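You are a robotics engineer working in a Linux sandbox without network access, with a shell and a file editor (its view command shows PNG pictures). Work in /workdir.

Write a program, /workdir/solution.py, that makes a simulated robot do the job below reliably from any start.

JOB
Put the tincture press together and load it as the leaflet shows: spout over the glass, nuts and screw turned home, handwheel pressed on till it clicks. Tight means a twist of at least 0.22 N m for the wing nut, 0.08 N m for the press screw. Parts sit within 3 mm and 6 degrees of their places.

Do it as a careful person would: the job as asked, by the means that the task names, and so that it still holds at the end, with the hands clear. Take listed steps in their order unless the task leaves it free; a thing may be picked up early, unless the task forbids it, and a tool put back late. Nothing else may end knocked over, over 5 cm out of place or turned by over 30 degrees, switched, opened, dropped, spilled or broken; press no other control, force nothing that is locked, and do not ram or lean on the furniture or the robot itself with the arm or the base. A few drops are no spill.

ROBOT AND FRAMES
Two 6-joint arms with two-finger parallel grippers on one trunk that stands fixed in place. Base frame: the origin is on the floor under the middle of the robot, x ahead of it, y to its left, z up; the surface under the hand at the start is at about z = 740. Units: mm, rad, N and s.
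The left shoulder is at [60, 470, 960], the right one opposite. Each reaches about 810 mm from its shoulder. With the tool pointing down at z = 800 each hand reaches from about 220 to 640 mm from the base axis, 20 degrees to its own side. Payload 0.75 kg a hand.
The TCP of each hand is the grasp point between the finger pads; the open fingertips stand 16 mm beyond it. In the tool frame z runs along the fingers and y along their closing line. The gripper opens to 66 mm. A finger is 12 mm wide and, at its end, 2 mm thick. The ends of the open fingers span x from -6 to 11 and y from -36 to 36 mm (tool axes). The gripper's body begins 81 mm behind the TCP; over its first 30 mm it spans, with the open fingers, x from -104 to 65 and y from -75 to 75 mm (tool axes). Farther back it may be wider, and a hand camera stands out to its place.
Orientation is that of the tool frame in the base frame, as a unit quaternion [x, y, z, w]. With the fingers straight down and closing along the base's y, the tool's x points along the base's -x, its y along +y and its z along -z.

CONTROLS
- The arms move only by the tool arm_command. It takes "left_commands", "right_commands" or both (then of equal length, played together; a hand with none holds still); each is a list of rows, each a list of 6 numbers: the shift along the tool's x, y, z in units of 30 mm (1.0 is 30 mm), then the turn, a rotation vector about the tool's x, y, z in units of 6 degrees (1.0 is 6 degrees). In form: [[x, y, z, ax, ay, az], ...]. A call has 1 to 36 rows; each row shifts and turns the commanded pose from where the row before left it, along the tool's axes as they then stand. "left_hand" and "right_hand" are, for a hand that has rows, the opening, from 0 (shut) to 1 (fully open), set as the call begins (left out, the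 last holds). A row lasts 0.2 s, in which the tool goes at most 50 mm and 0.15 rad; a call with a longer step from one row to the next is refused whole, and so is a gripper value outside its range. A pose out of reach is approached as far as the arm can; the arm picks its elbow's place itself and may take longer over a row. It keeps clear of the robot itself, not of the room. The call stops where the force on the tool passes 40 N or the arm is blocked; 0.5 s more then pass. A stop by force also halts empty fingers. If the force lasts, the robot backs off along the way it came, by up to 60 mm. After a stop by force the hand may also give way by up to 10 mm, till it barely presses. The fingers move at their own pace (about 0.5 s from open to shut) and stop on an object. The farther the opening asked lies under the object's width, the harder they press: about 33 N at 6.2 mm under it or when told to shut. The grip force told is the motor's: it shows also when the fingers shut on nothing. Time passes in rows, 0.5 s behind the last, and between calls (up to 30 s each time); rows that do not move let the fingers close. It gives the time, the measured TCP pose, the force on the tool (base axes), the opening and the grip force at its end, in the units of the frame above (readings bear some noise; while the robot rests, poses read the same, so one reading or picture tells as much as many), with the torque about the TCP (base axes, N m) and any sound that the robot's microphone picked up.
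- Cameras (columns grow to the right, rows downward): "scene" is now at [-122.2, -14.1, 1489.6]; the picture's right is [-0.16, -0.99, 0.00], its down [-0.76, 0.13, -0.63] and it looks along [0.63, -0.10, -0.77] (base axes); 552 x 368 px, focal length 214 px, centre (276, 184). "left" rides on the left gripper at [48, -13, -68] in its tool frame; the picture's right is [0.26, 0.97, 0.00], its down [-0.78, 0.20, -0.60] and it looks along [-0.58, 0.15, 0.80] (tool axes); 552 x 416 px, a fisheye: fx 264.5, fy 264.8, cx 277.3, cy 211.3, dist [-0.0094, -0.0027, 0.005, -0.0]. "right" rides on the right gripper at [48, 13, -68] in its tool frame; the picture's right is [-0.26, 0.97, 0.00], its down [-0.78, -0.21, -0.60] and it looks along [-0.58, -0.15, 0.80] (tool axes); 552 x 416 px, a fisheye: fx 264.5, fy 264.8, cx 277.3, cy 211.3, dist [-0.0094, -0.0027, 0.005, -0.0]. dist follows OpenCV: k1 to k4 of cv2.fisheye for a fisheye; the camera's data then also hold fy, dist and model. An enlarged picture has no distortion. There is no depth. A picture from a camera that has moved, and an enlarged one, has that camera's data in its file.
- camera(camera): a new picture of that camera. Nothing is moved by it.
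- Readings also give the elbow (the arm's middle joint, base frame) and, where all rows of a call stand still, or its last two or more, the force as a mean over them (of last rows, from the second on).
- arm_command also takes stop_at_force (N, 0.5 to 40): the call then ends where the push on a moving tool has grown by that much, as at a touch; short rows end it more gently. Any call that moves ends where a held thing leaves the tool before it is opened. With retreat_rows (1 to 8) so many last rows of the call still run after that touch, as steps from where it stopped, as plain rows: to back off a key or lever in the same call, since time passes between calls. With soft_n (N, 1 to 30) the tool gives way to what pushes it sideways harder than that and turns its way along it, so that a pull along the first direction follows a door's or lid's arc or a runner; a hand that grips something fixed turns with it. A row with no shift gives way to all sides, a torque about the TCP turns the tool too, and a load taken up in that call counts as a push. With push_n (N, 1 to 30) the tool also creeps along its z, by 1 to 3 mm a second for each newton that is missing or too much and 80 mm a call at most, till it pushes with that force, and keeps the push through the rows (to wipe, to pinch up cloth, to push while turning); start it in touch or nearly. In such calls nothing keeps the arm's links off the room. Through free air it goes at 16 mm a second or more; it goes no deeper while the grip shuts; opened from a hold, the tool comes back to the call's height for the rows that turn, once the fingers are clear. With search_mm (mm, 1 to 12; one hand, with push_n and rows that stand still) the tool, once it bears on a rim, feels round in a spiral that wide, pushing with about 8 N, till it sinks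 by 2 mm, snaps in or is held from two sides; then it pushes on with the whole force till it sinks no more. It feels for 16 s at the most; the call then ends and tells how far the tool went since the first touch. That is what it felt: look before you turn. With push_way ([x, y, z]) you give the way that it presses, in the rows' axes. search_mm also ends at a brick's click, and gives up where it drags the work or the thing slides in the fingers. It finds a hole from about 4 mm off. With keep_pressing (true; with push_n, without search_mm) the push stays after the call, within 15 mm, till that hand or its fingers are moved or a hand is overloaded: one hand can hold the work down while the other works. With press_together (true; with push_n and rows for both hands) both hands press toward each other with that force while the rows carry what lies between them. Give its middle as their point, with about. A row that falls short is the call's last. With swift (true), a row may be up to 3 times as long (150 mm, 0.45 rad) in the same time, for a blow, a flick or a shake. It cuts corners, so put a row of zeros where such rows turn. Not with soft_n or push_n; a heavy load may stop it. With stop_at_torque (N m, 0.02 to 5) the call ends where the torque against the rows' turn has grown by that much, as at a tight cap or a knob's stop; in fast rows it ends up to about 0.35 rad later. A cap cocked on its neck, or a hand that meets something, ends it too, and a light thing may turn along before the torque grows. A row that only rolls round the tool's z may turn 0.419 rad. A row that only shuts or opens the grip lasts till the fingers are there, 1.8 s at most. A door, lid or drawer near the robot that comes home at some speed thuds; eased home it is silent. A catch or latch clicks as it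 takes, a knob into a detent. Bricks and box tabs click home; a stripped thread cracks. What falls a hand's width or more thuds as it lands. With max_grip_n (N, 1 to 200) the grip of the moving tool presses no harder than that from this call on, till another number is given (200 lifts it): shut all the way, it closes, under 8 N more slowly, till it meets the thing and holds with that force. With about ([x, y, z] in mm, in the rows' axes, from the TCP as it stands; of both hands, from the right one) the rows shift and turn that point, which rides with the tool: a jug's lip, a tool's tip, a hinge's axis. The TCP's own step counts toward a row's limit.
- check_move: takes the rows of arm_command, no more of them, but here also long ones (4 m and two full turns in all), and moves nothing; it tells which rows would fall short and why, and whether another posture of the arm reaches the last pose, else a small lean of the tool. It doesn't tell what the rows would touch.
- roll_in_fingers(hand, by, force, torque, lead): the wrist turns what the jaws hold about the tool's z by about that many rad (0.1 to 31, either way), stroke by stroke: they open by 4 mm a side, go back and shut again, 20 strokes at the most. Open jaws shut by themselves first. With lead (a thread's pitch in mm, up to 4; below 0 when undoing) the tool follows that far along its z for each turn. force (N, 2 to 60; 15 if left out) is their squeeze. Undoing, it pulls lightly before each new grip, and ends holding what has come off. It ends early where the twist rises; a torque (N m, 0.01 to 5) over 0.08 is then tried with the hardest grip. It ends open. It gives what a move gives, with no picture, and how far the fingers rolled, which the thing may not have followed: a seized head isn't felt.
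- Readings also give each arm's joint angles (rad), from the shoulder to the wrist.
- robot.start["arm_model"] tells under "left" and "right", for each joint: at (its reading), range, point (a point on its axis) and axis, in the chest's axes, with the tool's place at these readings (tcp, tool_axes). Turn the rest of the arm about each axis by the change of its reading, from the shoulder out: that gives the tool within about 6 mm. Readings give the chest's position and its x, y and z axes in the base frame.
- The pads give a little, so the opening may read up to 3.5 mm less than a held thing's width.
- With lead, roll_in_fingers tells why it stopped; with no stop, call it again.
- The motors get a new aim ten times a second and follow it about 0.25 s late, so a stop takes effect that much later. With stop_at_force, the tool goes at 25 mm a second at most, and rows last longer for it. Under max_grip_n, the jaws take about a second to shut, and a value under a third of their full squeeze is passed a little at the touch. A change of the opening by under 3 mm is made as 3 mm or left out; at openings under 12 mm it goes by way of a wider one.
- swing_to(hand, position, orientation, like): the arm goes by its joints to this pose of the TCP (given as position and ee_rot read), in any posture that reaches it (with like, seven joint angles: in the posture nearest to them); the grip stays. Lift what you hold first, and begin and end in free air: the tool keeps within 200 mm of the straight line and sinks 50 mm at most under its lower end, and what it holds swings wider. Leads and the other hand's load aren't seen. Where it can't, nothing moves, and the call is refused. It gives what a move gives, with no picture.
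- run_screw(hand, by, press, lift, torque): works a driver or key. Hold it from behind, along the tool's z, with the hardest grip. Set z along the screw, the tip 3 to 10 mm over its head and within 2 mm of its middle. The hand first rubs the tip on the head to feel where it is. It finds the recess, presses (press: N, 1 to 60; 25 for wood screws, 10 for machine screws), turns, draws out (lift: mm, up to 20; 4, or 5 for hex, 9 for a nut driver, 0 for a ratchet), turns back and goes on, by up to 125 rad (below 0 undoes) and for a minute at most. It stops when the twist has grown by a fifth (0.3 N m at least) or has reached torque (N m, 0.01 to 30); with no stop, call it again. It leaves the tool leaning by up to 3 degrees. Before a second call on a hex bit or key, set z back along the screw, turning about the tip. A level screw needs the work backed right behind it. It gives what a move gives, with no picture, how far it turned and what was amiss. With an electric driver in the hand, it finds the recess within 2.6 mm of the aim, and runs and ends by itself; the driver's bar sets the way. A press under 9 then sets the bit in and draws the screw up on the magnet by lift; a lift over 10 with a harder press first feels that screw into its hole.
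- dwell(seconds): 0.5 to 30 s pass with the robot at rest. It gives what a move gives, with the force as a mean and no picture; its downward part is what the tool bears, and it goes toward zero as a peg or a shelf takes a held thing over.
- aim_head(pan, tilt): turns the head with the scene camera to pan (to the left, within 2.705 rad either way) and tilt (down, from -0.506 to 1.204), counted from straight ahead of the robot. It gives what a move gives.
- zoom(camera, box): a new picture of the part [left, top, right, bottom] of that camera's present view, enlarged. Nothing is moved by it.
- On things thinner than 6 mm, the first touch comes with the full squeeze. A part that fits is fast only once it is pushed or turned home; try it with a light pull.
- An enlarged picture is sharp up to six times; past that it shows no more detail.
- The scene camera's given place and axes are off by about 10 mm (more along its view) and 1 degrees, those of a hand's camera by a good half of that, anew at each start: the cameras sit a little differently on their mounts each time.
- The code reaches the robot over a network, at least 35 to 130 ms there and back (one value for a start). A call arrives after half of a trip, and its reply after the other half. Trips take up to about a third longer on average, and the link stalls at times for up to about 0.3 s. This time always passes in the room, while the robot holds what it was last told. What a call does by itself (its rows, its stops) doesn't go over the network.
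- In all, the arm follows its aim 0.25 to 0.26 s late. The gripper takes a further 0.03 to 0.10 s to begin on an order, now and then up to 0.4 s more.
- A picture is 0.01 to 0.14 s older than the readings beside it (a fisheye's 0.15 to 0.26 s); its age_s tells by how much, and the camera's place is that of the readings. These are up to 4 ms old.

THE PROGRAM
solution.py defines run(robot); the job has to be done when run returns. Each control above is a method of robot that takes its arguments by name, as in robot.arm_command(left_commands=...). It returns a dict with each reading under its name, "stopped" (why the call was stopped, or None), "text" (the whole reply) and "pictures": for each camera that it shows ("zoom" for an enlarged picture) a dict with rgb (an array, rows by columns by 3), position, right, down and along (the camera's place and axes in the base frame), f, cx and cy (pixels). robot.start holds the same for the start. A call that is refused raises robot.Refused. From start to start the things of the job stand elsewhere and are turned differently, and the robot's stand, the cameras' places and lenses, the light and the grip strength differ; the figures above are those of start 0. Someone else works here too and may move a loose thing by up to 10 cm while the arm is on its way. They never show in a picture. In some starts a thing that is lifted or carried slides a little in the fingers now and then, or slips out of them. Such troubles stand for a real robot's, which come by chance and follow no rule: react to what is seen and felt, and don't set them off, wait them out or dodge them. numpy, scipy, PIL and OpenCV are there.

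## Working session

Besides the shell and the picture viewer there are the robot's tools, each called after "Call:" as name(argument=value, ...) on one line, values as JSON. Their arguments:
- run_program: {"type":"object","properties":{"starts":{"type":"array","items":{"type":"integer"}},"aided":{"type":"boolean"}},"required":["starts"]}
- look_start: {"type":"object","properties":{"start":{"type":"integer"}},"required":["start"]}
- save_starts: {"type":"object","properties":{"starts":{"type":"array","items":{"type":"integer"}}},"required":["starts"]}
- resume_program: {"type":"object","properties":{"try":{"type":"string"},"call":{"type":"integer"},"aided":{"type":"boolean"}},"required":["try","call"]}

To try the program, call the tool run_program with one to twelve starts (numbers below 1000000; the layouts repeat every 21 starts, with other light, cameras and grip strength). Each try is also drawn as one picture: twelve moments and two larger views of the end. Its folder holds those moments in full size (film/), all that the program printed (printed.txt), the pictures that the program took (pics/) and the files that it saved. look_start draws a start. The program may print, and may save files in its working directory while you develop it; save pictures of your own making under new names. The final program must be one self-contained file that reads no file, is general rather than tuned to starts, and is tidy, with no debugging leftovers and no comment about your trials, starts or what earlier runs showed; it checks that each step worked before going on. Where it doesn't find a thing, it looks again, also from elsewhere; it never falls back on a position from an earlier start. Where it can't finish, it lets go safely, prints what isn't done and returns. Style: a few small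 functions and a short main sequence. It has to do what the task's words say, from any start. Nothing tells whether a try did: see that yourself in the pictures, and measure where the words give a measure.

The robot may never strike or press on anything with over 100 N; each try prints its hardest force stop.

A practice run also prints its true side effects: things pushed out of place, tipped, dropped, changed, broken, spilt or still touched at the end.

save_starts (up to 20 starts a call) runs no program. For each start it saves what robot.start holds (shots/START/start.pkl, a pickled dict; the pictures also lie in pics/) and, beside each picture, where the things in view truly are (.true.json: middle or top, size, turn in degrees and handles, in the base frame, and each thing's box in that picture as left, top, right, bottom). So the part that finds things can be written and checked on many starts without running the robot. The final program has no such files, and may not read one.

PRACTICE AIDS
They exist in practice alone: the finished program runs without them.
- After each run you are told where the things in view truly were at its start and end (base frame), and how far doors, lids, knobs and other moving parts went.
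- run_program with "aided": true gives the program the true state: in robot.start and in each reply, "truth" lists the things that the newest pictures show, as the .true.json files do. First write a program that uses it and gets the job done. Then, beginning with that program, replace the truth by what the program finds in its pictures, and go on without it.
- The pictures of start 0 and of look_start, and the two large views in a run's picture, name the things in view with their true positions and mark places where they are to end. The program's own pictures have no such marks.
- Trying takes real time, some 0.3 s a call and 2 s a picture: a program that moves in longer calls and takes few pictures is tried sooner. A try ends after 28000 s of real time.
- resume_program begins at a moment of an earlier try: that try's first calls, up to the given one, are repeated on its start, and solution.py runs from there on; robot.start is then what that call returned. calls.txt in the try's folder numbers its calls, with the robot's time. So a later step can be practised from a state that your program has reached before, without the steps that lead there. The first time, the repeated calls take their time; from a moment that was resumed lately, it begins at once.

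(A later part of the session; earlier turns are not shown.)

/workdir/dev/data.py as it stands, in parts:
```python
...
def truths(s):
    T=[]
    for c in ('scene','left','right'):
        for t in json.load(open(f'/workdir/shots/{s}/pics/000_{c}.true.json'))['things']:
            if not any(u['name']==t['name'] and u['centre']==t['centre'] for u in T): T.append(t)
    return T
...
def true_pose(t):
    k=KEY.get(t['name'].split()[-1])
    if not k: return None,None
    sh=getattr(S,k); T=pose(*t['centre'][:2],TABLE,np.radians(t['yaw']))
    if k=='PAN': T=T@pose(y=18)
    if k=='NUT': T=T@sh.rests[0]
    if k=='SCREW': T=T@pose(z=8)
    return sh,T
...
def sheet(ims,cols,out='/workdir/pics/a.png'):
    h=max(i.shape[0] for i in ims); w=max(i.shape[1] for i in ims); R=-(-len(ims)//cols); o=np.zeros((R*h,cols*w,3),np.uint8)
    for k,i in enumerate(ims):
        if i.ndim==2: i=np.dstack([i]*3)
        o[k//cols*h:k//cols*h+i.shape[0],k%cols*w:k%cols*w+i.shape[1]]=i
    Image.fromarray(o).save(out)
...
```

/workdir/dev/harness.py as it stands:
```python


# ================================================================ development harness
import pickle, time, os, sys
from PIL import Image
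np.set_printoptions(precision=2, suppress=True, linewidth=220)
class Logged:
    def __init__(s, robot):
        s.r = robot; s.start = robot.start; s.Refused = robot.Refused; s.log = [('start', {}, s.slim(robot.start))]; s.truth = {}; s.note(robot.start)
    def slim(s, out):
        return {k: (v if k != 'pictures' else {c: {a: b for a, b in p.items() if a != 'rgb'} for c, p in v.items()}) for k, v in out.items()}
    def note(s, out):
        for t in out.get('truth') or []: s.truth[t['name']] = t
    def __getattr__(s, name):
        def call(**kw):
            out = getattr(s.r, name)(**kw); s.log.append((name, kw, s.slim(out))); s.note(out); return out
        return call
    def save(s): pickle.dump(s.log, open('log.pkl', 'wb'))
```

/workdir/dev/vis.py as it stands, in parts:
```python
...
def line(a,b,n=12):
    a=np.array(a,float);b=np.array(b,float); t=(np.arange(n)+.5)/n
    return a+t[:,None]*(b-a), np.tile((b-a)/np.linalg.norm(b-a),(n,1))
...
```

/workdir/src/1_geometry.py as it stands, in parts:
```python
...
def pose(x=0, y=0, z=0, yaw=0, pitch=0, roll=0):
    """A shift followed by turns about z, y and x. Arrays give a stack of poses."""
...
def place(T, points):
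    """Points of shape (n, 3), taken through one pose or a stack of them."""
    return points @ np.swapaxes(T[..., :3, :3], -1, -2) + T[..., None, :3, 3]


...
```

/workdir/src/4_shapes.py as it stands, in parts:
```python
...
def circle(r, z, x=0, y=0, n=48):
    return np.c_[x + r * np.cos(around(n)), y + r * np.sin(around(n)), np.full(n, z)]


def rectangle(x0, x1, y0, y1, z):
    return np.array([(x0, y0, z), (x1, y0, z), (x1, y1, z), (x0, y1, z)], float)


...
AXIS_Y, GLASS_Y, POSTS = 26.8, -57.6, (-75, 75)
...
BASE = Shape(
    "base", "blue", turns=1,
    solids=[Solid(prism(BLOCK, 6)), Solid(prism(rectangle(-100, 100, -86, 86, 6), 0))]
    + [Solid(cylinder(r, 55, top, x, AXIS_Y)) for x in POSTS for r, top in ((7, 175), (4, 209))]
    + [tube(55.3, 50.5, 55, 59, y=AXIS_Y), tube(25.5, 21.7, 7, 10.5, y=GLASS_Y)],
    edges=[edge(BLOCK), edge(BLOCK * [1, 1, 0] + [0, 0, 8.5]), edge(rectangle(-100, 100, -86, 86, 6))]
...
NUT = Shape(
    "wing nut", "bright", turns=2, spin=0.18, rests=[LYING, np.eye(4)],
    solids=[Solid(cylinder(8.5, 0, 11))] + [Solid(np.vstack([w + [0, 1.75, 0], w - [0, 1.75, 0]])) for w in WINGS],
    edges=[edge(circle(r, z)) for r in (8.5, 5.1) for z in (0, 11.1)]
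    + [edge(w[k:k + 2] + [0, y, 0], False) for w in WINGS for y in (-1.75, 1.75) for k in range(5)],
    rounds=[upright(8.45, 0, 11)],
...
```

```bash
cd /workdir && cat dev/x3.py; cat runs/016_start1/printed.txt | cut -c1-200 | head -30; cat > dev/t22.py <<'E'
from data import *
ims=[]
for s in range(20):
    im=np.full((230,330,3),255,np.uint8); P=lambda p:np.round(np.c_[165-p[:,1]*0.2,215-p[:,0]*0.2-10]*16).astype(np.int32)
    for side in(1,-1):
        c=P(np.array([[60,470*side]]))[0]
        for r in(520,650): cv2.circle(im,tuple(c.tolist()),int(r*.2*16),(200,200,200),1,cv2.LINE_AA,4)
    for t in truths(s):
        sh,T=true_pose(t)
        if sh is None:
            if 'leaflet' in t['name']: cv2.polylines(im,[P(place(pose(*t['centre'][:2],0,np.radians(t['yaw'])),rectangle(-t['size'][0]/2,t['size'][0]/2,-t['size'][1]/2,t['size'][1]/2,0)))],True,(120,120,120),1,cv2.LINE_AA,4)
            continue
        col={'blue':(60,90,200),'green':(0,150,0),'red':(220,0,0),'pine':(230,160,0),'dark':(0,0,0),'herb':(150,150,0),'clear':(0,200,200)}.get(sh.colour,(150,150,150))
        if sh is NUT: col=(200,0,200)
        cv2.fillConvexPoly(im,cv2.convexHull(P(place(T,sh.corners))),col,cv2.LINE_AA,4)
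        if sh is BASE:
            for x in POSTS: cv2.circle(im,tuple(P(place(T,np.array([[x,AXIS_Y,0]])))[0].tolist()),40,(255,255,255),-1,cv2.LINE_AA,4)
    cv2.line(im,(0,205-30),(330,205-30),(0,0,0)); cv2.putText(im,str(s),(4,16),0,.55,(0,0,0),1); ims.append(im[20:190] if 0 else im[:185])
sheet(ims,4)
E
cd dev && python3 t22.py
```

```text
def run(robot):
    robot = Logged(robot); a = Arm(robot, 'left'); out = []
    def to(qs, tail=1):
        qs = np.vstack([a.aim, qs]); a.aim = qs[-1]; a.send(np.vstack([steps(a.forward(qs)), np.zeros((tail, 6))])); return a.read.copy()
    for G in (pose(400, 330, 1020, 0.3, PI), pose(440, 150, 1000, 1.5, PI)):
        a.follow([a.inverse(G)]); c = a.aim.copy(); sgn = np.array([1, -1, 1, 1, 1, 1])
        seq = np.r_[np.arange(0, 30, 3), np.arange(30, -30, -3), np.arange(-30, 31, 3)] * 1e-3
        out.append(('loop', np.array([[c + s * sgn, to([c + s * sgn])] for s in seq])))
        for amps in ([24, -21, 18, -15, 12, -9, 6, -3, 0], np.repeat([20, -16, 12, -8, 4, 0], 2), np.linspace(30, 0, 20) * (-1) ** np.arange(20)):
            r = []
            for k in range(8):
                t = c + RANDOM.normal(0, 0.008, 6); r.append([t, to(t + np.outer(amps, [0.5, -1, 0.9, 0.6, 0.6, 0.7]) * 1e-3)])
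            out.append(('dither', np.array(r)))
    pickle.dump(out, open('out.pkl', 'wb'))
```

View /workdir/pics/a.png

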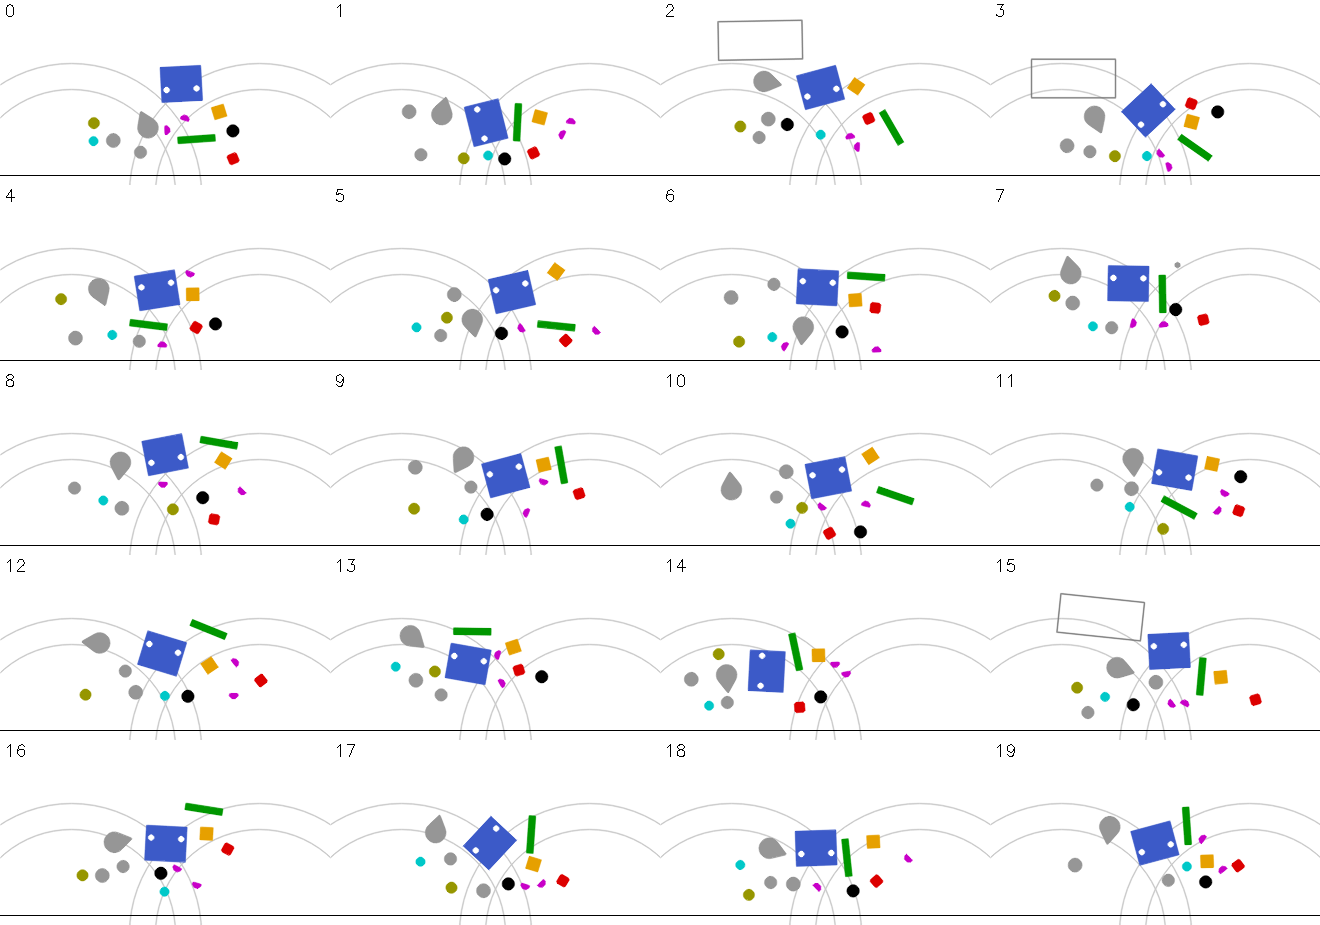

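```bash
cd /workdir && cat build.sh && wc -l src/* dev/*.py | tail -70 && cat src/1_geometry.py src/2_arm.py
```

```text
#!/bin/bash
# build.sh [dev files...] : joins the modules (and any development tail) into solution.py
cd /workdir; cat src/*.py > solution.py
if [ $# -gt 0 ]; then cat dev/harness.py >> solution.py; for f in "$@"; do cat dev/$f >> solution.py; done; fi
python3 -c "import solution" && wc -l solution.py
    79 src/1_geometry.py
   172 src/2_arm.py
    24 src/3_camera.py
   238 src/4_shapes.py
   147 src/5_vision.py
    81 src/6_room.py
   118 src/8_bench.py
   183 src/9_handling.py
    52 src/9t_threads.py
    22 dev/aid.py
    35 dev/cal6.py
    64 dev/data.py
    50 dev/dims.py
    18 dev/e1.py
    33 dev/e2.py
    34 dev/e3.py
    13 dev/e4.py
    23 dev/e5.py
    34 dev/e6.py
    23 dev/e6b.py
    27 dev/e7.py
    21 dev/fake.py
    18 dev/harness.py
    27 dev/kin.py
    52 dev/lib0.py
    19 dev/m0.py
    20 dev/m1.py
    82 dev/m2.py
    36 dev/m3.py
    16 dev/m4.py
    29 dev/m5.py
    14 dev/m6.py
    10 dev/m7.py
    36 dev/note.py
    14 dev/t1.py
    10 dev/t10.py
    10 dev/t11.py
     8 dev/t12.py
     8 dev/t13.py
     4 dev/t14.py
     4 dev/t15.py
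    12 dev/t16.py
     7 dev/t17.py
    18 dev/t18.py
    13 dev/t19.py
    22 dev/t2.py
    11 dev/t20.py
     9 dev/t21.py
    19 dev/t22.py
    12 dev/t3.py
    13 dev/t4.py
    24 dev/t5.py
    11 dev/t6.py
    22 dev/t7.py
    11 dev/t8.py
     5 dev/t9.py
     3 dev/tell.py
    92 dev/vis.py
    35 dev/x1.py
    20 dev/x2.py
    14 dev/x3.py
    24 dev/x4.py
    14 dev/x5.py
    18 dev/x6.py
    17 dev/x7.py
     5 dev/x8.py
  2359 total
"""Assemble and load the tincture press with two camera-guided arms.

Lengths are in mm and angles in rad. Poses are 4 x 4 matrices, or stacks of them.
"""
from dataclasses import dataclass, field

import cv2
import numpy as np
from numpy.linalg import inv, norm
from scipy.ndimage import gaussian_filter1d
from scipy.optimize import least_squares
from scipy.spatial import ConvexHull
from scipy.spatial.transform import Rotation

TABLE = 740.0
PI = np.pi
RANDOM = np.random.default_rng(0)


class Setback(Exception):
    """A step did not work; it may after another look."""


# ---------------------------------------------------------------- geometry

def pose(x=0, y=0, z=0, yaw=0, pitch=0, roll=0):
    """A shift followed by turns about z, y and x. Arrays give a stack of poses."""
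    v = np.stack(np.broadcast_arrays(x, y, z, yaw, pitch, roll), -1).astype(float)
    T = np.zeros(v.shape[:-1] + (4, 4))
    turns = Rotation.from_euler("ZYX", v.reshape(-1, 6)[:, 3:]).as_matrix()
    T[..., :3, :3] = turns.reshape(v.shape[:-1] + (3, 3))
    T[..., :3, 3], T[..., 3, 3] = v[..., :3], 1
    return T


def twist(v):
    """The pose of a shift and a rotation vector."""
    v = np.asarray(v, float)
    T = np.zeros(v.shape[:-1] + (4, 4))
    T[..., :3, :3] = Rotation.from_rotvec(v[..., 3:]).as_matrix()
    T[..., :3, 3], T[..., 3, 3] = v[..., :3], 1
    return T


def untwist(T):
    return np.concatenate([T[..., :3, 3], Rotation.from_matrix(T[..., :3, :3]).as_rotvec()], -1)


def place(T, points):
    """Points of shape (n, 3), taken through one pose or a stack of them."""
    return points @ np.swapaxes(T[..., :3, :3], -1, -2) + T[..., None, :3, 3]


def unit(v):
    return v / norm(v)


def mesh(*axes):
    """Every combination of the values, as one flat array for each axis."""
    return [a.ravel() for a in np.meshgrid(*axes, indexing="ij")]


def around(n):
    return np.arange(n) * 2 * PI / n


def heading(T):
    return np.arctan2(T[..., 1, 0], T[..., 0, 0])


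def lean(T):
    return np.arccos(np.clip(T[..., 2, 2], -1, 1))


def apart(A, B):
    """How far two poses differ: their height counts half and their turn at a lever of 40 mm."""
    return norm(np.r_[(A - B)[:3, 3] * [1, 1, 0.5], untwist(inv(A) @ B)[3:] * 40])


# ---------------------------------------------------------------- arms

UPPER_ARM, CROOK, FOREARM, HAND, FINGERTIP, WIDEST = 305.86, 0.196, 300.0, 199.75, 16.0, 66.0
LOWEST_JOINTS = np.array([-2.2, -1.5, 0.5, -1.4, 0.4, -2.95])
HIGHEST_JOINTS = np.array([2.2, 1.17, 2.95, 1.4, 2.12, 2.95])


class Arm:
    """One arm with its camera. Joints and poses are true ones: the readings plus the calibration."""

    def __init__(self, robot, name):
        self.robot, self.name, self.side = robot, name, 1 if name == "right" else -1
        self.shoulder = np.array([60, -470 * self.side, 960.0])
        self.offsets, self.mount_error = np.zeros(6), np.zeros(6)
        self.sag = np.zeros(6)
        self.take(robot.start)
        self.restart()
        self.lens = Lens(robot.start["pictures"][name])
        self.mount = inv(self.forward(self.read)) @ self.lens.given

    def take(self, reply):
        self.read = np.array(reply[self.name + "_joint angles"])[[0, 1, 3, 4, 5, 6]]
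        self.gap = reply[self.name + "_finger_gap"]
        self.force = np.array(reply[self.name + "_force"])
        self.torque = -np.array(reply[self.name + "_torque"]) @ self.forward(self.read)[:3, 2]
        self.reply = reply

    @property
    def joints(self):
        return self.read + self.offsets

    @property
    def tool(self):
        return self.forward(self.joints)

    @property
    def camera(self):
        """The camera's pose in the tool's frame."""
        return twist(self.mount_error) @ self.mount

    def elbow(self, q):
        return (pose(*self.shoulder, self.side * q[..., 0], q[..., 1] + CROOK)
                @ pose(z=UPPER_ARM, pitch=q[..., 2] - CROOK))

    def forward(self, q):
        return (self.elbow(q) @ pose(z=FOREARM, yaw=self.side * q[..., 3], pitch=q[..., 4])
                @ pose(z=HAND, yaw=self.side * q[..., 5]))

    def inverse(self, T):
        wrist = T[..., :3, 3] - HAND * T[..., :3, 2] - self.shoulder
        far, waist = norm(wrist, axis=-1), np.arctan2(wrist[..., 1], wrist[..., 0])
        bend = np.arccos(np.clip((far**2 - UPPER_ARM**2 - FOREARM**2) / (2 * UPPER_ARM * FOREARM), -1, 0.962))
        upper = np.arccos(wrist[..., 2] / far) - np.arctan2(FOREARM * np.sin(bend), UPPER_ARM + FOREARM * np.cos(bend))
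        M = np.swapaxes(pose(yaw=waist, pitch=upper + bend), -1, -2) @ T
        return np.stack([self.side * waist, upper - CROOK, bend + CROOK,
                         self.side * np.arctan2(M[..., 1, 2], M[..., 0, 2]), lean(M),
                         self.side * np.arctan2(M[..., 2, 1], -M[..., 2, 0])], -1)

    def allows(self, q, spare=0.0):
        read = q - self.offsets
        return np.all((read > LOWEST_JOINTS + spare) & (read < HIGHEST_JOINTS - spare), -1)

    def lag(self, q, way):
        """How far the readings rest from the aim after the joints came along the given way (+1 or -1)."""
        play = np.array([5.5, 4 + 11 * np.sin(max(q[1] + CROOK, 0)), 9, 4, 4, 4]) / 1000
        return self.sag + [0, 0.003 + play[1], 0.012, 0, 0, 0] - play * way

    def restart(self):
        """Go on from where the arm is, after a move that ended on its own terms."""
        self.plan, self.way = self.read, np.zeros(6)
        self.aim = self.read - self.lag(self.read, 0)

    @property
    def planned(self):
        return self.forward(self.plan + self.offsets)

    def rows(self, path, step=15, turn=0.13):
        """Rows of [shift, turn] that lead gently through the joint angles and take up the joints' play."""
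        path, aims = np.vstack([self.plan, path - self.offsets]), [self.aim]
        for here, there in zip(path, path[1:]):
            self.way = np.where(abs(there - here) > 4e-4, np.sign(there - here), self.way)
            aims += [here - self.lag(here, self.way), there - self.lag(there, self.way)]
        aims = resample(np.array(aims), np.arange(len(aims)), np.linspace(0, len(aims) - 1, 8 * len(aims) - 7))
        moves = steps(self.forward(aims))
        cost = np.r_[0, np.cumsum(np.maximum(norm(moves[:, :3], axis=1) / step, norm(moves[:, 3:], axis=1) / turn))]
        ramp = np.arange(int(cost[-1] * 1.05) + 3)
        pace = np.minimum(np.minimum(ramp + 1, ramp[::-1] + 0.5), 2)
        aims = resample(aims, cost, np.r_[0, np.cumsum(pace)] / pace.sum() * cost[-1])
        self.plan, self.aim = path[-1], aims[-1]
        poses = self.forward(aims)
        poses[:, :3, 3] = poses[:, :3, 3].round(1)      # as the controller rounds each row
        return np.vstack([steps(poses), np.zeros(6)])

    def roll(self, angle, pace=0.4):
        """Rows that turn the last joint alone; clockwise, looking along the fingers, is positive."""
        count = int(abs(angle) / pace) + 1
        self.plan, self.aim = (q + [0, 0, 0, 0, 0, self.side * angle] for q in (self.plan, self.aim))
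        return np.vstack([np.tile([0, 0, 0, 0, 0, angle / count], (count, 1)), np.zeros(6)])

    def send(self, rows, opening=None, **options):
        """Play the rows; whether they ran to their end."""
        scaled = (rows / np.repeat([30, np.radians(6)], 3)).tolist()
        if opening is not None:
            options[self.name + "_hand"] = float(np.clip(opening / WIDEST, 0, 1))
        for first in range(0, len(scaled), 36):
            self.take(self.robot.arm_command(**{self.name + "_commands": scaled[first:first + 36]}, **options))
            if self.reply["stopped"] or "push_n" in options:
                self.restart()
                return not self.reply["stopped"]
        return True

    def fly(self, rows, learn, **options):
        """Play rows in free air and learn from where the soft joints come to rest."""
        if not self.send(rows, **options):
            raise Setback(f"the {self.name} arm was stopped: {self.reply['stopped']}")
        self.sag += learn * np.clip(self.read - self.plan, -0.025, 0.025)

    def glide(self, goal, step=15, **options):
        """Go along a straight line, into touch if need be."""
        here = self.planned
        move = untwist(inv(here) @ goal)
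        count = int(max(norm(move[:3]) / 15, norm(move[3:]) / 0.15)) + 1
        path = self.inverse(here @ twist(np.outer(np.arange(1, count + 1) / count, move)))
        return self.send(self.rows(self.within_limits(path, self.plan), step), **options)

    def within_limits(self, path, first):
        path = np.unwrap(np.vstack([first, path]), axis=0)[1:]
        return np.clip(path, LOWEST_JOINTS + self.offsets, HIGHEST_JOINTS + self.offsets)

    def settle(self, goal, within=1.0):
        """Come down to a pose in free air, each joint from one side, until the readings agree with it."""
        end, above = self.inverse(np.array([goal, pose(z=7) @ goal]))
        if not self.allows(end, -0.02) or abs(end - self.joints).max() > 1:
            raise Setback(f"the {self.name} arm is at the end of its reach")
        run_up = np.where(above > end, 1, -1) * np.clip(abs(above - end), 0.004, 0.06)
        for learn in (0.8, 0.5, 0.3, 0):
            self.fly(np.vstack([self.rows(end + run_up), self.rows(end)]), 0)
            if apart(self.tool, goal) < within:
                break
            self.sag += learn * np.clip(self.read - self.plan, -0.025, 0.025)

    def grip(self, opening, force=200):
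        return self.send(np.zeros((3, 6)), opening, max_grip_n=force)

    def clear(self, lens, X, gap):
        """Which points of the camera's frame are in a picture and not behind a finger."""
        seen = lens.shows(lens.project(X)) & (X[:, 2] > 0.55 * norm(X, axis=1))
        for side, finger in zip((-1, 1), FINGERS):
            to_finger = pose(y=-side * gap / 2) @ self.camera
            seen &= ~finger.hides(place(to_finger, X), to_finger[:3, 3], 1.0)
        return seen

    def look(self, shape=None, T=None):
        """A picture from the hand's camera, enlarged on a shape at T if that is small enough."""
        X = place(inv(self.tool @ self.camera) @ T, shape.cloud) if shape else np.zeros((0, 3))
        pixels = self.lens.project(X[self.clear(self.lens, X, self.gap)])
        half = max(np.ptp(pixels, axis=0).max() / 2 + 22, 46) if len(pixels) else np.inf
        if half > 150:
            return View(self, self.robot.camera(camera=self.name)["pictures"][self.name])
        middle = np.clip((pixels.min(0) + pixels.max(0)) / 2, half, self.lens.size - half)
        box = np.r_[middle - half, middle + half].tolist()
        return View(self, self.robot.zoom(camera=self.name, box=box)["pictures"]["zoom"])


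def steps(poses):
    return untwist(inv(poses[:-1]) @ poses[1:])


def resample(path, marks, wanted):
    return np.stack([np.interp(wanted, marks, column) for column in path.T], -1)
```

```bash
cd /workdir && cat src/3_camera.py src/4_shapes.py
```

```text
# ---------------------------------------------------------------- cameras

class Lens:
    """The projection of one picture, fisheye or not, and the camera's pose as the robot gives it."""

    def __init__(self, picture):
        self.focal = np.array([picture["f"], picture.get("fy", picture["f"])])
        self.centre = np.array([picture["cx"], picture["cy"]]) - 0.5
        self.size = np.array(picture["rgb"].shape[1::-1])
        self.bulge = picture["dist"] if picture.get("model") == "fisheye" else None
        axes = Rotation.from_matrix(np.transpose([picture[k] for k in ("right", "down", "along")]))
        self.given = twist(np.r_[picture["position"], axes.as_rotvec()])

    def project(self, X):
        if self.bulge is None:
            return self.centre + self.focal * X[..., :2] / np.maximum(X[..., 2:], 1e-3)
        off = np.hypot(X[..., :1], X[..., 1:2]) + 1e-9
        angle = np.minimum(np.arctan2(off, X[..., 2:]), 1.6)
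        return self.centre + self.focal * X[..., :2] * angle * np.polyval([*self.bulge[::-1], 1], angle**2) / off

    def shows(self, pixels, margin=3):
        return np.all((pixels >= margin) & (pixels < self.size - 1 - margin), -1)


# ---------------------------------------------------------------- shapes

def circle(r, z, x=0, y=0, n=48):
    return np.c_[x + r * np.cos(around(n)), y + r * np.sin(around(n)), np.full(n, z)]


def rectangle(x0, x1, y0, y1, z):
    return np.array([(x0, y0, z), (x1, y0, z), (x1, y1, z), (x0, y1, z)], float)


def prism(outline, other_z):
    return np.vstack([outline, outline * [1, 1, 0] + [0, 0, other_z]])


def cylinder(r, z0, z1, x=0, y=0):
    return prism(circle(r, z0, x, y, 20), z1)


def upright(r, z0, z1):
    return r, (0, 0, z0), (0, 0, z1)


def edge(corners, closed=True, far_side=False):
    """Rows of point, direction and a flag for edges that only show where they face away from the eye."""
    corners = np.array(corners, float)
    corners = np.vstack([corners, corners[:1]]) if closed else corners
    marks = np.r_[0, np.cumsum(norm(np.diff(corners, axis=0), axis=1))]
    count = int(2.6 * np.sqrt(marks[-1])) + 1
    wanted = (np.arange(count) + 0.5) / count * marks[-1]
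    points = resample(corners, marks, wanted)
    along = resample(corners, marks, wanted + 0.01) - points
    return np.c_[points, along / norm(along, axis=1)[:, None], np.full(count, far_side)]


class Solid:
    """A convex body, with a convex hollow if it has one."""

    def __init__(self, corners, hollow=None):
        self.corners, self.hollow = np.array(corners, float), None if hollow is None else Solid(hollow)
        self.faces = np.unique(ConvexHull(self.corners).equations.round(4), axis=0)

    def span(self, points, eye, grow):
        """The stretch of each line from a point (0) to the eye (1) that lies inside."""
        room = grow - self.faces[:, 3] - points @ self.faces[:, :3].T
        rate = (eye - points) @ self.faces[:, :3].T + 1e-9
        return (np.where(rate < 0, room / rate, 0).max(1).clip(0, None),
                np.where(rate > 0, room / rate, 1).min(1).clip(None, 1))

    def hides(self, points, eye, grow=-0.4):
        enter, leave = self.span(points, eye, grow)
        if self.hollow is None:
            return enter < leave
        first, last = self.hollow.span(points, eye, -grow)
        return (enter < leave) & ((first > enter) | (last < leave))


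def tube(outer, inner, z0, z1, y=0):
    return Solid(cylinder(outer, z0, z1, 0, y), cylinder(inner + 0.2, z0 - 1, z1 + 1, 0, y))


@dataclass
class Grasp:
    tool: np.ndarray    # the tool's pose in the part's frame
    width: float
    opening: float
    firm: bool = True   # fit to mount the part with, not just to shift it on the table


def grasps(y, z, yaws, floor, width, opening, tilts=(0, 0.2, 0.4, 0.6, 0.8), firm=True, frame=np.eye(4)):
    """Grasps at a point y from the axis, turned round the axis and tilted, with the fingertips above a floor."""
    yaw, tilt = mesh(yaws, np.unique(np.r_[tilts, np.negative(tilts)]))
    depth = np.minimum((z - floor - 6 * abs(np.sin(tilt))) / np.cos(tilt), 12)
    tools = frame @ pose(z=z, yaw=yaw) @ pose(y=y, pitch=PI + tilt) @ pose(x=-3.5, z=depth - FINGERTIP)
    return [Grasp(tool, width, opening, firm) for tool in tools]


@dataclass
class Shape:
    """What a part looks like and how it is held. Its origin is the middle of its underside."""
    name: str
    colour: str
    solids: list
    edges: list
    rounds: list = field(default_factory=list)      # the radius and the two ends of each cylinder
    grasps: list = field(default_factory=list)
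    turns: int = 0                                  # its symmetry about z; 0 for a round part
    spin: float = 0                                 # how far it may have turned about z unnoticed
    rests: list = field(default_factory=lambda: [np.eye(4)])
    squeeze: float = 200
    support: float = 0.55                           # the share of its edges that a good picture shows

    def __post_init__(self):
        self.edges = np.vstack(self.edges)
        self.corners = np.vstack([solid.corners for solid in self.solids])
        self.cloud = np.vstack([self.corners, self.edges[:, :3]])
        self.height = self.corners[:, 2].max()
        self.radius = norm(self.corners[:, :2], axis=1).max()

    def middle(self, T):
        """The upright frame at the middle of the shape at T."""
        return pose(*place(T, np.array([[0, 0, self.height / 2]]))[0], heading(T))

    def yaws(self, step):
        """The turns about z that look different."""
        return np.arange(0, 2 * PI / self.turns - 1e-6, step) if self.turns else np.zeros(1)

    def outline(self, eye):
        """The points and directions of the edges that an eye in the shape's frame sees."""
        rows = [self.edges]
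        for r, *ends in self.rounds:
            axis = unit(np.subtract(*ends))
            side = np.cross(axis, eye - ends[0])
            share = min(r / norm(side), 1)
            for sign in (-1, 1):
                rows.append(edge(ends + r * (sign * np.sqrt(1 - share**2) * unit(side)
                                             + share * unit(np.cross(side, axis))), False))
        rows = np.vstack(rows)
        faces_eye = np.sum((eye - rows[:, :3]) * np.cross(rows[:, 3:6], [0, 0, 1]), 1) > 0
        rows = rows[~(faces_eye & (rows[:, 6] > 0))]
        rows = rows[~self.hides(rows[:, :3], eye)]
        return rows[:, :3], rows[:, 3:6]

    def hides(self, points, eye, grow=-0.4):
        return np.any([solid.hides(points, eye, grow) for solid in self.solids], 0) & (self.colour != "clear")


def rim_edges(outer, inner, z0, z1, y):
    return [edge(circle(outer, z0, 0, y)), edge(circle(outer, z1, 0, y), far_side=True),
            edge(circle(inner, z0, 0, y)), edge(circle(inner, z1, 0, y)[::-1], far_side=True)]


AXIS_Y, GLASS_Y, POSTS = 26.8, -57.6, (-75, 75)
BLOCK = rectangle(-93.8, 93.8, -30, 83.4, 53.9)
WING = np.array([(8.5, 0, 2.1), (12, 0, 4.2), (20, 0, 12), (20, 0, 21), (14, 0, 22), (7, 0, 11)])
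WINGS = [WING * [side, 1, 1] for side in (-1, 1)]
LYING = pose(z=8.5, roll=PI / 2) @ pose(z=-11)
SPOKE = np.array([(11, -6, 19), (23, -8, 19), (29, -4.5, 19), (29, 4.5, 19), (23, 8, 19), (11, 6, 19)], float)
SPOKES = place(pose(yaw=around(4)), SPOKE)
HEXAGON = place(pose(yaw=PI / 6), circle(12.7, 102, n=6))
ANY_WAY = around(24)

BASE = Shape(
    "base", "blue", turns=1,
    solids=[Solid(prism(BLOCK, 6)), Solid(prism(rectangle(-100, 100, -86, 86, 6), 0))]
    + [Solid(cylinder(r, 55, top, x, AXIS_Y)) for x in POSTS for r, top in ((7, 175), (4, 209))]
    + [tube(55.3, 50.5, 55, 59, y=AXIS_Y), tube(25.5, 21.7, 7, 10.5, y=GLASS_Y)],
    edges=[edge(BLOCK), edge(BLOCK * [1, 1, 0] + [0, 0, 8.5]), edge(rectangle(-100, 100, -86, 86, 6))]
    + [edge([corner, corner * [1, 1, 0] + [0, 0, 8]], False) for corner in BLOCK]
    + rim_edges(55.3, 50.5, 55.5, 59.3, AXIS_Y) + rim_edges(25.5, 21.8, 7.4, 10.8, GLASS_Y)
    + [edge(circle(r, z, x, AXIS_Y)) for x in POSTS for r, z in ((7, 55), (7, 175), (3, 209))],
    rounds=[(r, (x, AXIS_Y, z0), (x, AXIS_Y, z1)) for x in POSTS for r, z0, z1 in ((7, 55, 175), (4, 175, 207))])
GLASS = Shape(
    "glass", "clear",
    solids=[Solid(cylinder(21, 0, 44))],
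    edges=[edge(circle(r, z)) for r, z in ((21, 44), (17.7, 44), (21, 0.5))]
    + [edge(circle(21, z)[::-1], far_side=True) for z in (38.4, 40.6)], rounds=[upright(21, 2, 42)],
    grasps=grasps(0, 33, ANY_WAY, 23, 42, 62))
PAN = Shape(
    "pan", "bright", turns=1, spin=0.08,
    solids=[Solid(cylinder(50, 0, 3)), tube(50, 46.2, 3, 18), Solid(cylinder(3.7, 3, 13)),
            Solid(place(pose(0, -50, 8.8, roll=PI / 2), cylinder(2.7, 0, 36)))],
    edges=[edge(circle(50, 18)), edge(circle(46.2, 18)), edge(circle(2.6, 13)),
           edge(place(pose(0, -45.9, 8.8, roll=PI / 2), circle(2.5, 0)))],
    rounds=[(2.7, (0, -52, 8.8), (0, -79, 8.8))],
    grasps=grasps(48, 13, ANY_WAY[np.cos(ANY_WAY) > -0.85], 6.5, 4, 24)
    + grasps(-48, 13, ANY_WAY[np.cos(ANY_WAY) < 0.85], 6.5, 4, 24))
DISC = Shape(
    "disc", "bright",
    solids=[tube(29, 4.2, 0, 10)],
    edges=[edge(circle(29, 8.8)), edge(circle(29, 0)), edge(circle(4.4, 10))],
    grasps=grasps(0, 7, ANY_WAY, 2, 58, 66))
SLEEVE = Shape(
    "sleeve", "bright",
    solids=[tube(33, 29.5, 0, 65)],
    edges=[edge(circle(33, 65)), edge(circle(29.5, 63.8))], rounds=[upright(33, 2, 63)],
    grasps=grasps(31.3, 57, ANY_WAY, 45, 3.5, 24) + grasps(-31.3, 57, ANY_WAY, 45, 3.5, 24))
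BUNDLE = Shape(
    "bundle", "herb", squeeze=5, support=0.4,
    solids=[Solid(cylinder(26, 0, 40))],
    edges=[edge(circle(24.5, 40))], rounds=[upright(26.5, 8, 32)],
    grasps=grasps(0, 32, ANY_WAY, 24, 53, 66))
PLATE = Shape(
    "plate", "dark",
    solids=[Solid(cylinder(29, 0, 7.7)), Solid(cylinder(12, 7, 34))],
    edges=[edge(circle(29, 7.7)), edge(circle(29, 0.3)), edge(circle(12, 34)), edge(circle(9, 34))],
    rounds=[upright(12, 8, 33)],
    grasps=grasps(0, 27, ANY_WAY, 17, 24, 46))
BAR = Shape(
    "crossbar", "green", turns=2, spin=0.05,
    solids=[Solid(prism(rectangle(-92, 92, -15, 15, 16), 0)), Solid(cylinder(12, 16, 22))],
    edges=[edge(rectangle(-92, 92, -15, 15, 16)), edge(rectangle(-92, 92, -15, 15, 0)),
           edge(circle(12, 22)), edge(circle(7.3, 22)), edge(circle(12, 16))]
    + [edge(circle(r, z, x)) for x in POSTS for r, z in ((5.5, 16), (4.5, 15))],
    grasps=grasps(0, 10, around(2), 3, 30, 54) + grasps(0, 20, ANY_WAY, 17, 24, 44, (0.4, 0.55, 0.7), False))
FRAME = Shape(
    "base with crossbar", "blue", rounds=BASE.rounds,
    solids=BASE.solids + [Solid(solid.corners + [0, AXIS_Y, 175]) for solid in BAR.solids],
    edges=[BASE.edges[abs(BASE.edges[:, 2] - 57.5) > 2.2], BAR.edges + [0, AXIS_Y, 175, 0, 0, 0, 0]])
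NUT = Shape(
    "wing nut", "bright", turns=2, spin=0.18, rests=[LYING, np.eye(4)],
    solids=[Solid(cylinder(8.5, 0, 11))] + [Solid(np.vstack([w + [0, 1.75, 0], w - [0, 1.75, 0]])) for w in WINGS],
    edges=[edge(circle(r, z)) for r in (8.5, 5.1) for z in (0, 11.1)]
    + [edge(w[k:k + 2] + [0, y, 0], False) for w in WINGS for y in (-1.75, 1.75) for k in range(5)],
    rounds=[upright(8.45, 0, 11)],
    grasps=grasps(0, 16, around(2) + PI / 2, 4, 40, 56, [0])
    + grasps(0, 8.5, around(2) + PI / 2, -1, 40, 58, (0.7, 0.85), False, inv(LYING) @ pose(y=-5.5))
    + grasps(0, 8.5, around(2), 2, 13, 36, (0, 0.3, 0.55, 0.8), False, inv(LYING) @ pose(y=5.5)))
SCREW = Shape(
    "press screw", "bright", turns=2, spin=0.2,
    solids=[Solid(prism(HEXAGON, 86)), Solid(prism(rectangle(-4, 4, -4, 4, 110), 102)),
            Solid(cylinder(5.8, 42, 86)), Solid(cylinder(4.5, 0, 42))],
    edges=[edge(HEXAGON), edge(HEXAGON - [0, 0, 16]), edge(rectangle(-4, 4, -4, 4, 109)),
           edge(rectangle(-4, 4, -4, 4, 102))]
    + [edge([corner, corner - [0, 0, 16]], False) for corner in HEXAGON],
    rounds=[upright(5.8, 43, 85), upright(4.5, 2, 41)],
    grasps=grasps(0, 96, around(6) + PI / 2, 87, 22, 44))
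WHEEL = Shape(
    "handwheel", "red", turns=4, spin=0.12,
    solids=[Solid(cylinder(11, 0, 20))] + [Solid(prism(spoke, 9)) for spoke in SPOKES],
    edges=[edge(circle(10, 20)), edge(circle(11, 0))]
    + [edge(spoke - [0, 0, 1], False, True) for spoke in SPOKES] + [edge(spoke - [0, 0, 10], False) for spoke in SPOKES],
    grasps=grasps(0, 14, around(4), 7, 58, 66))
HOLDER = Shape(
    "holder", "pine", turns=4, spin=0.08,
    solids=[Solid(prism(rectangle(-30, 30, -30, 30, 40), 0))],
    edges=[edge(rectangle(-30, 30, -30, 30, 40)), edge(rectangle(-30, 30, -30, 30, 0))]
    + [edge([corner, corner - [0, 0, 40]], False) for corner in rectangle(-30, 30, -30, 30, 40)])

FINGER = np.array([(x, y, z) for z, xs, ys in ((15.7, (-0.7, 9.5), (0, 1.5)), (-41, (-22, 26), (4, 22)),
                                               (-48, (-26, 30), (4, 28)), (-71, (-20, 24), (5, 29)))
                   for x in xs for y in ys], float)
FINGERS = [Solid(FINGER * [1, side, 1]) for side in (-1, 1)]
FINGER_LINE = np.array([(-12.7, 2.7, -18.3), (-0.7, 0, 15.7), (9.5, 0, 15.4), (9.5, 1.2, 15.4), (19.1, 12, -23.3)])
OPEN_FINGERS = Shape(
    "fingers", "dark", solids=[Solid(cylinder(1, 0, 1))],
    edges=[edge((FINGER_LINE[k:k + 2] + [0, WIDEST / 2, 0]) * [1, side, 1], False) for k in (0, 1, 3) for side in (-1, 1)])
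```

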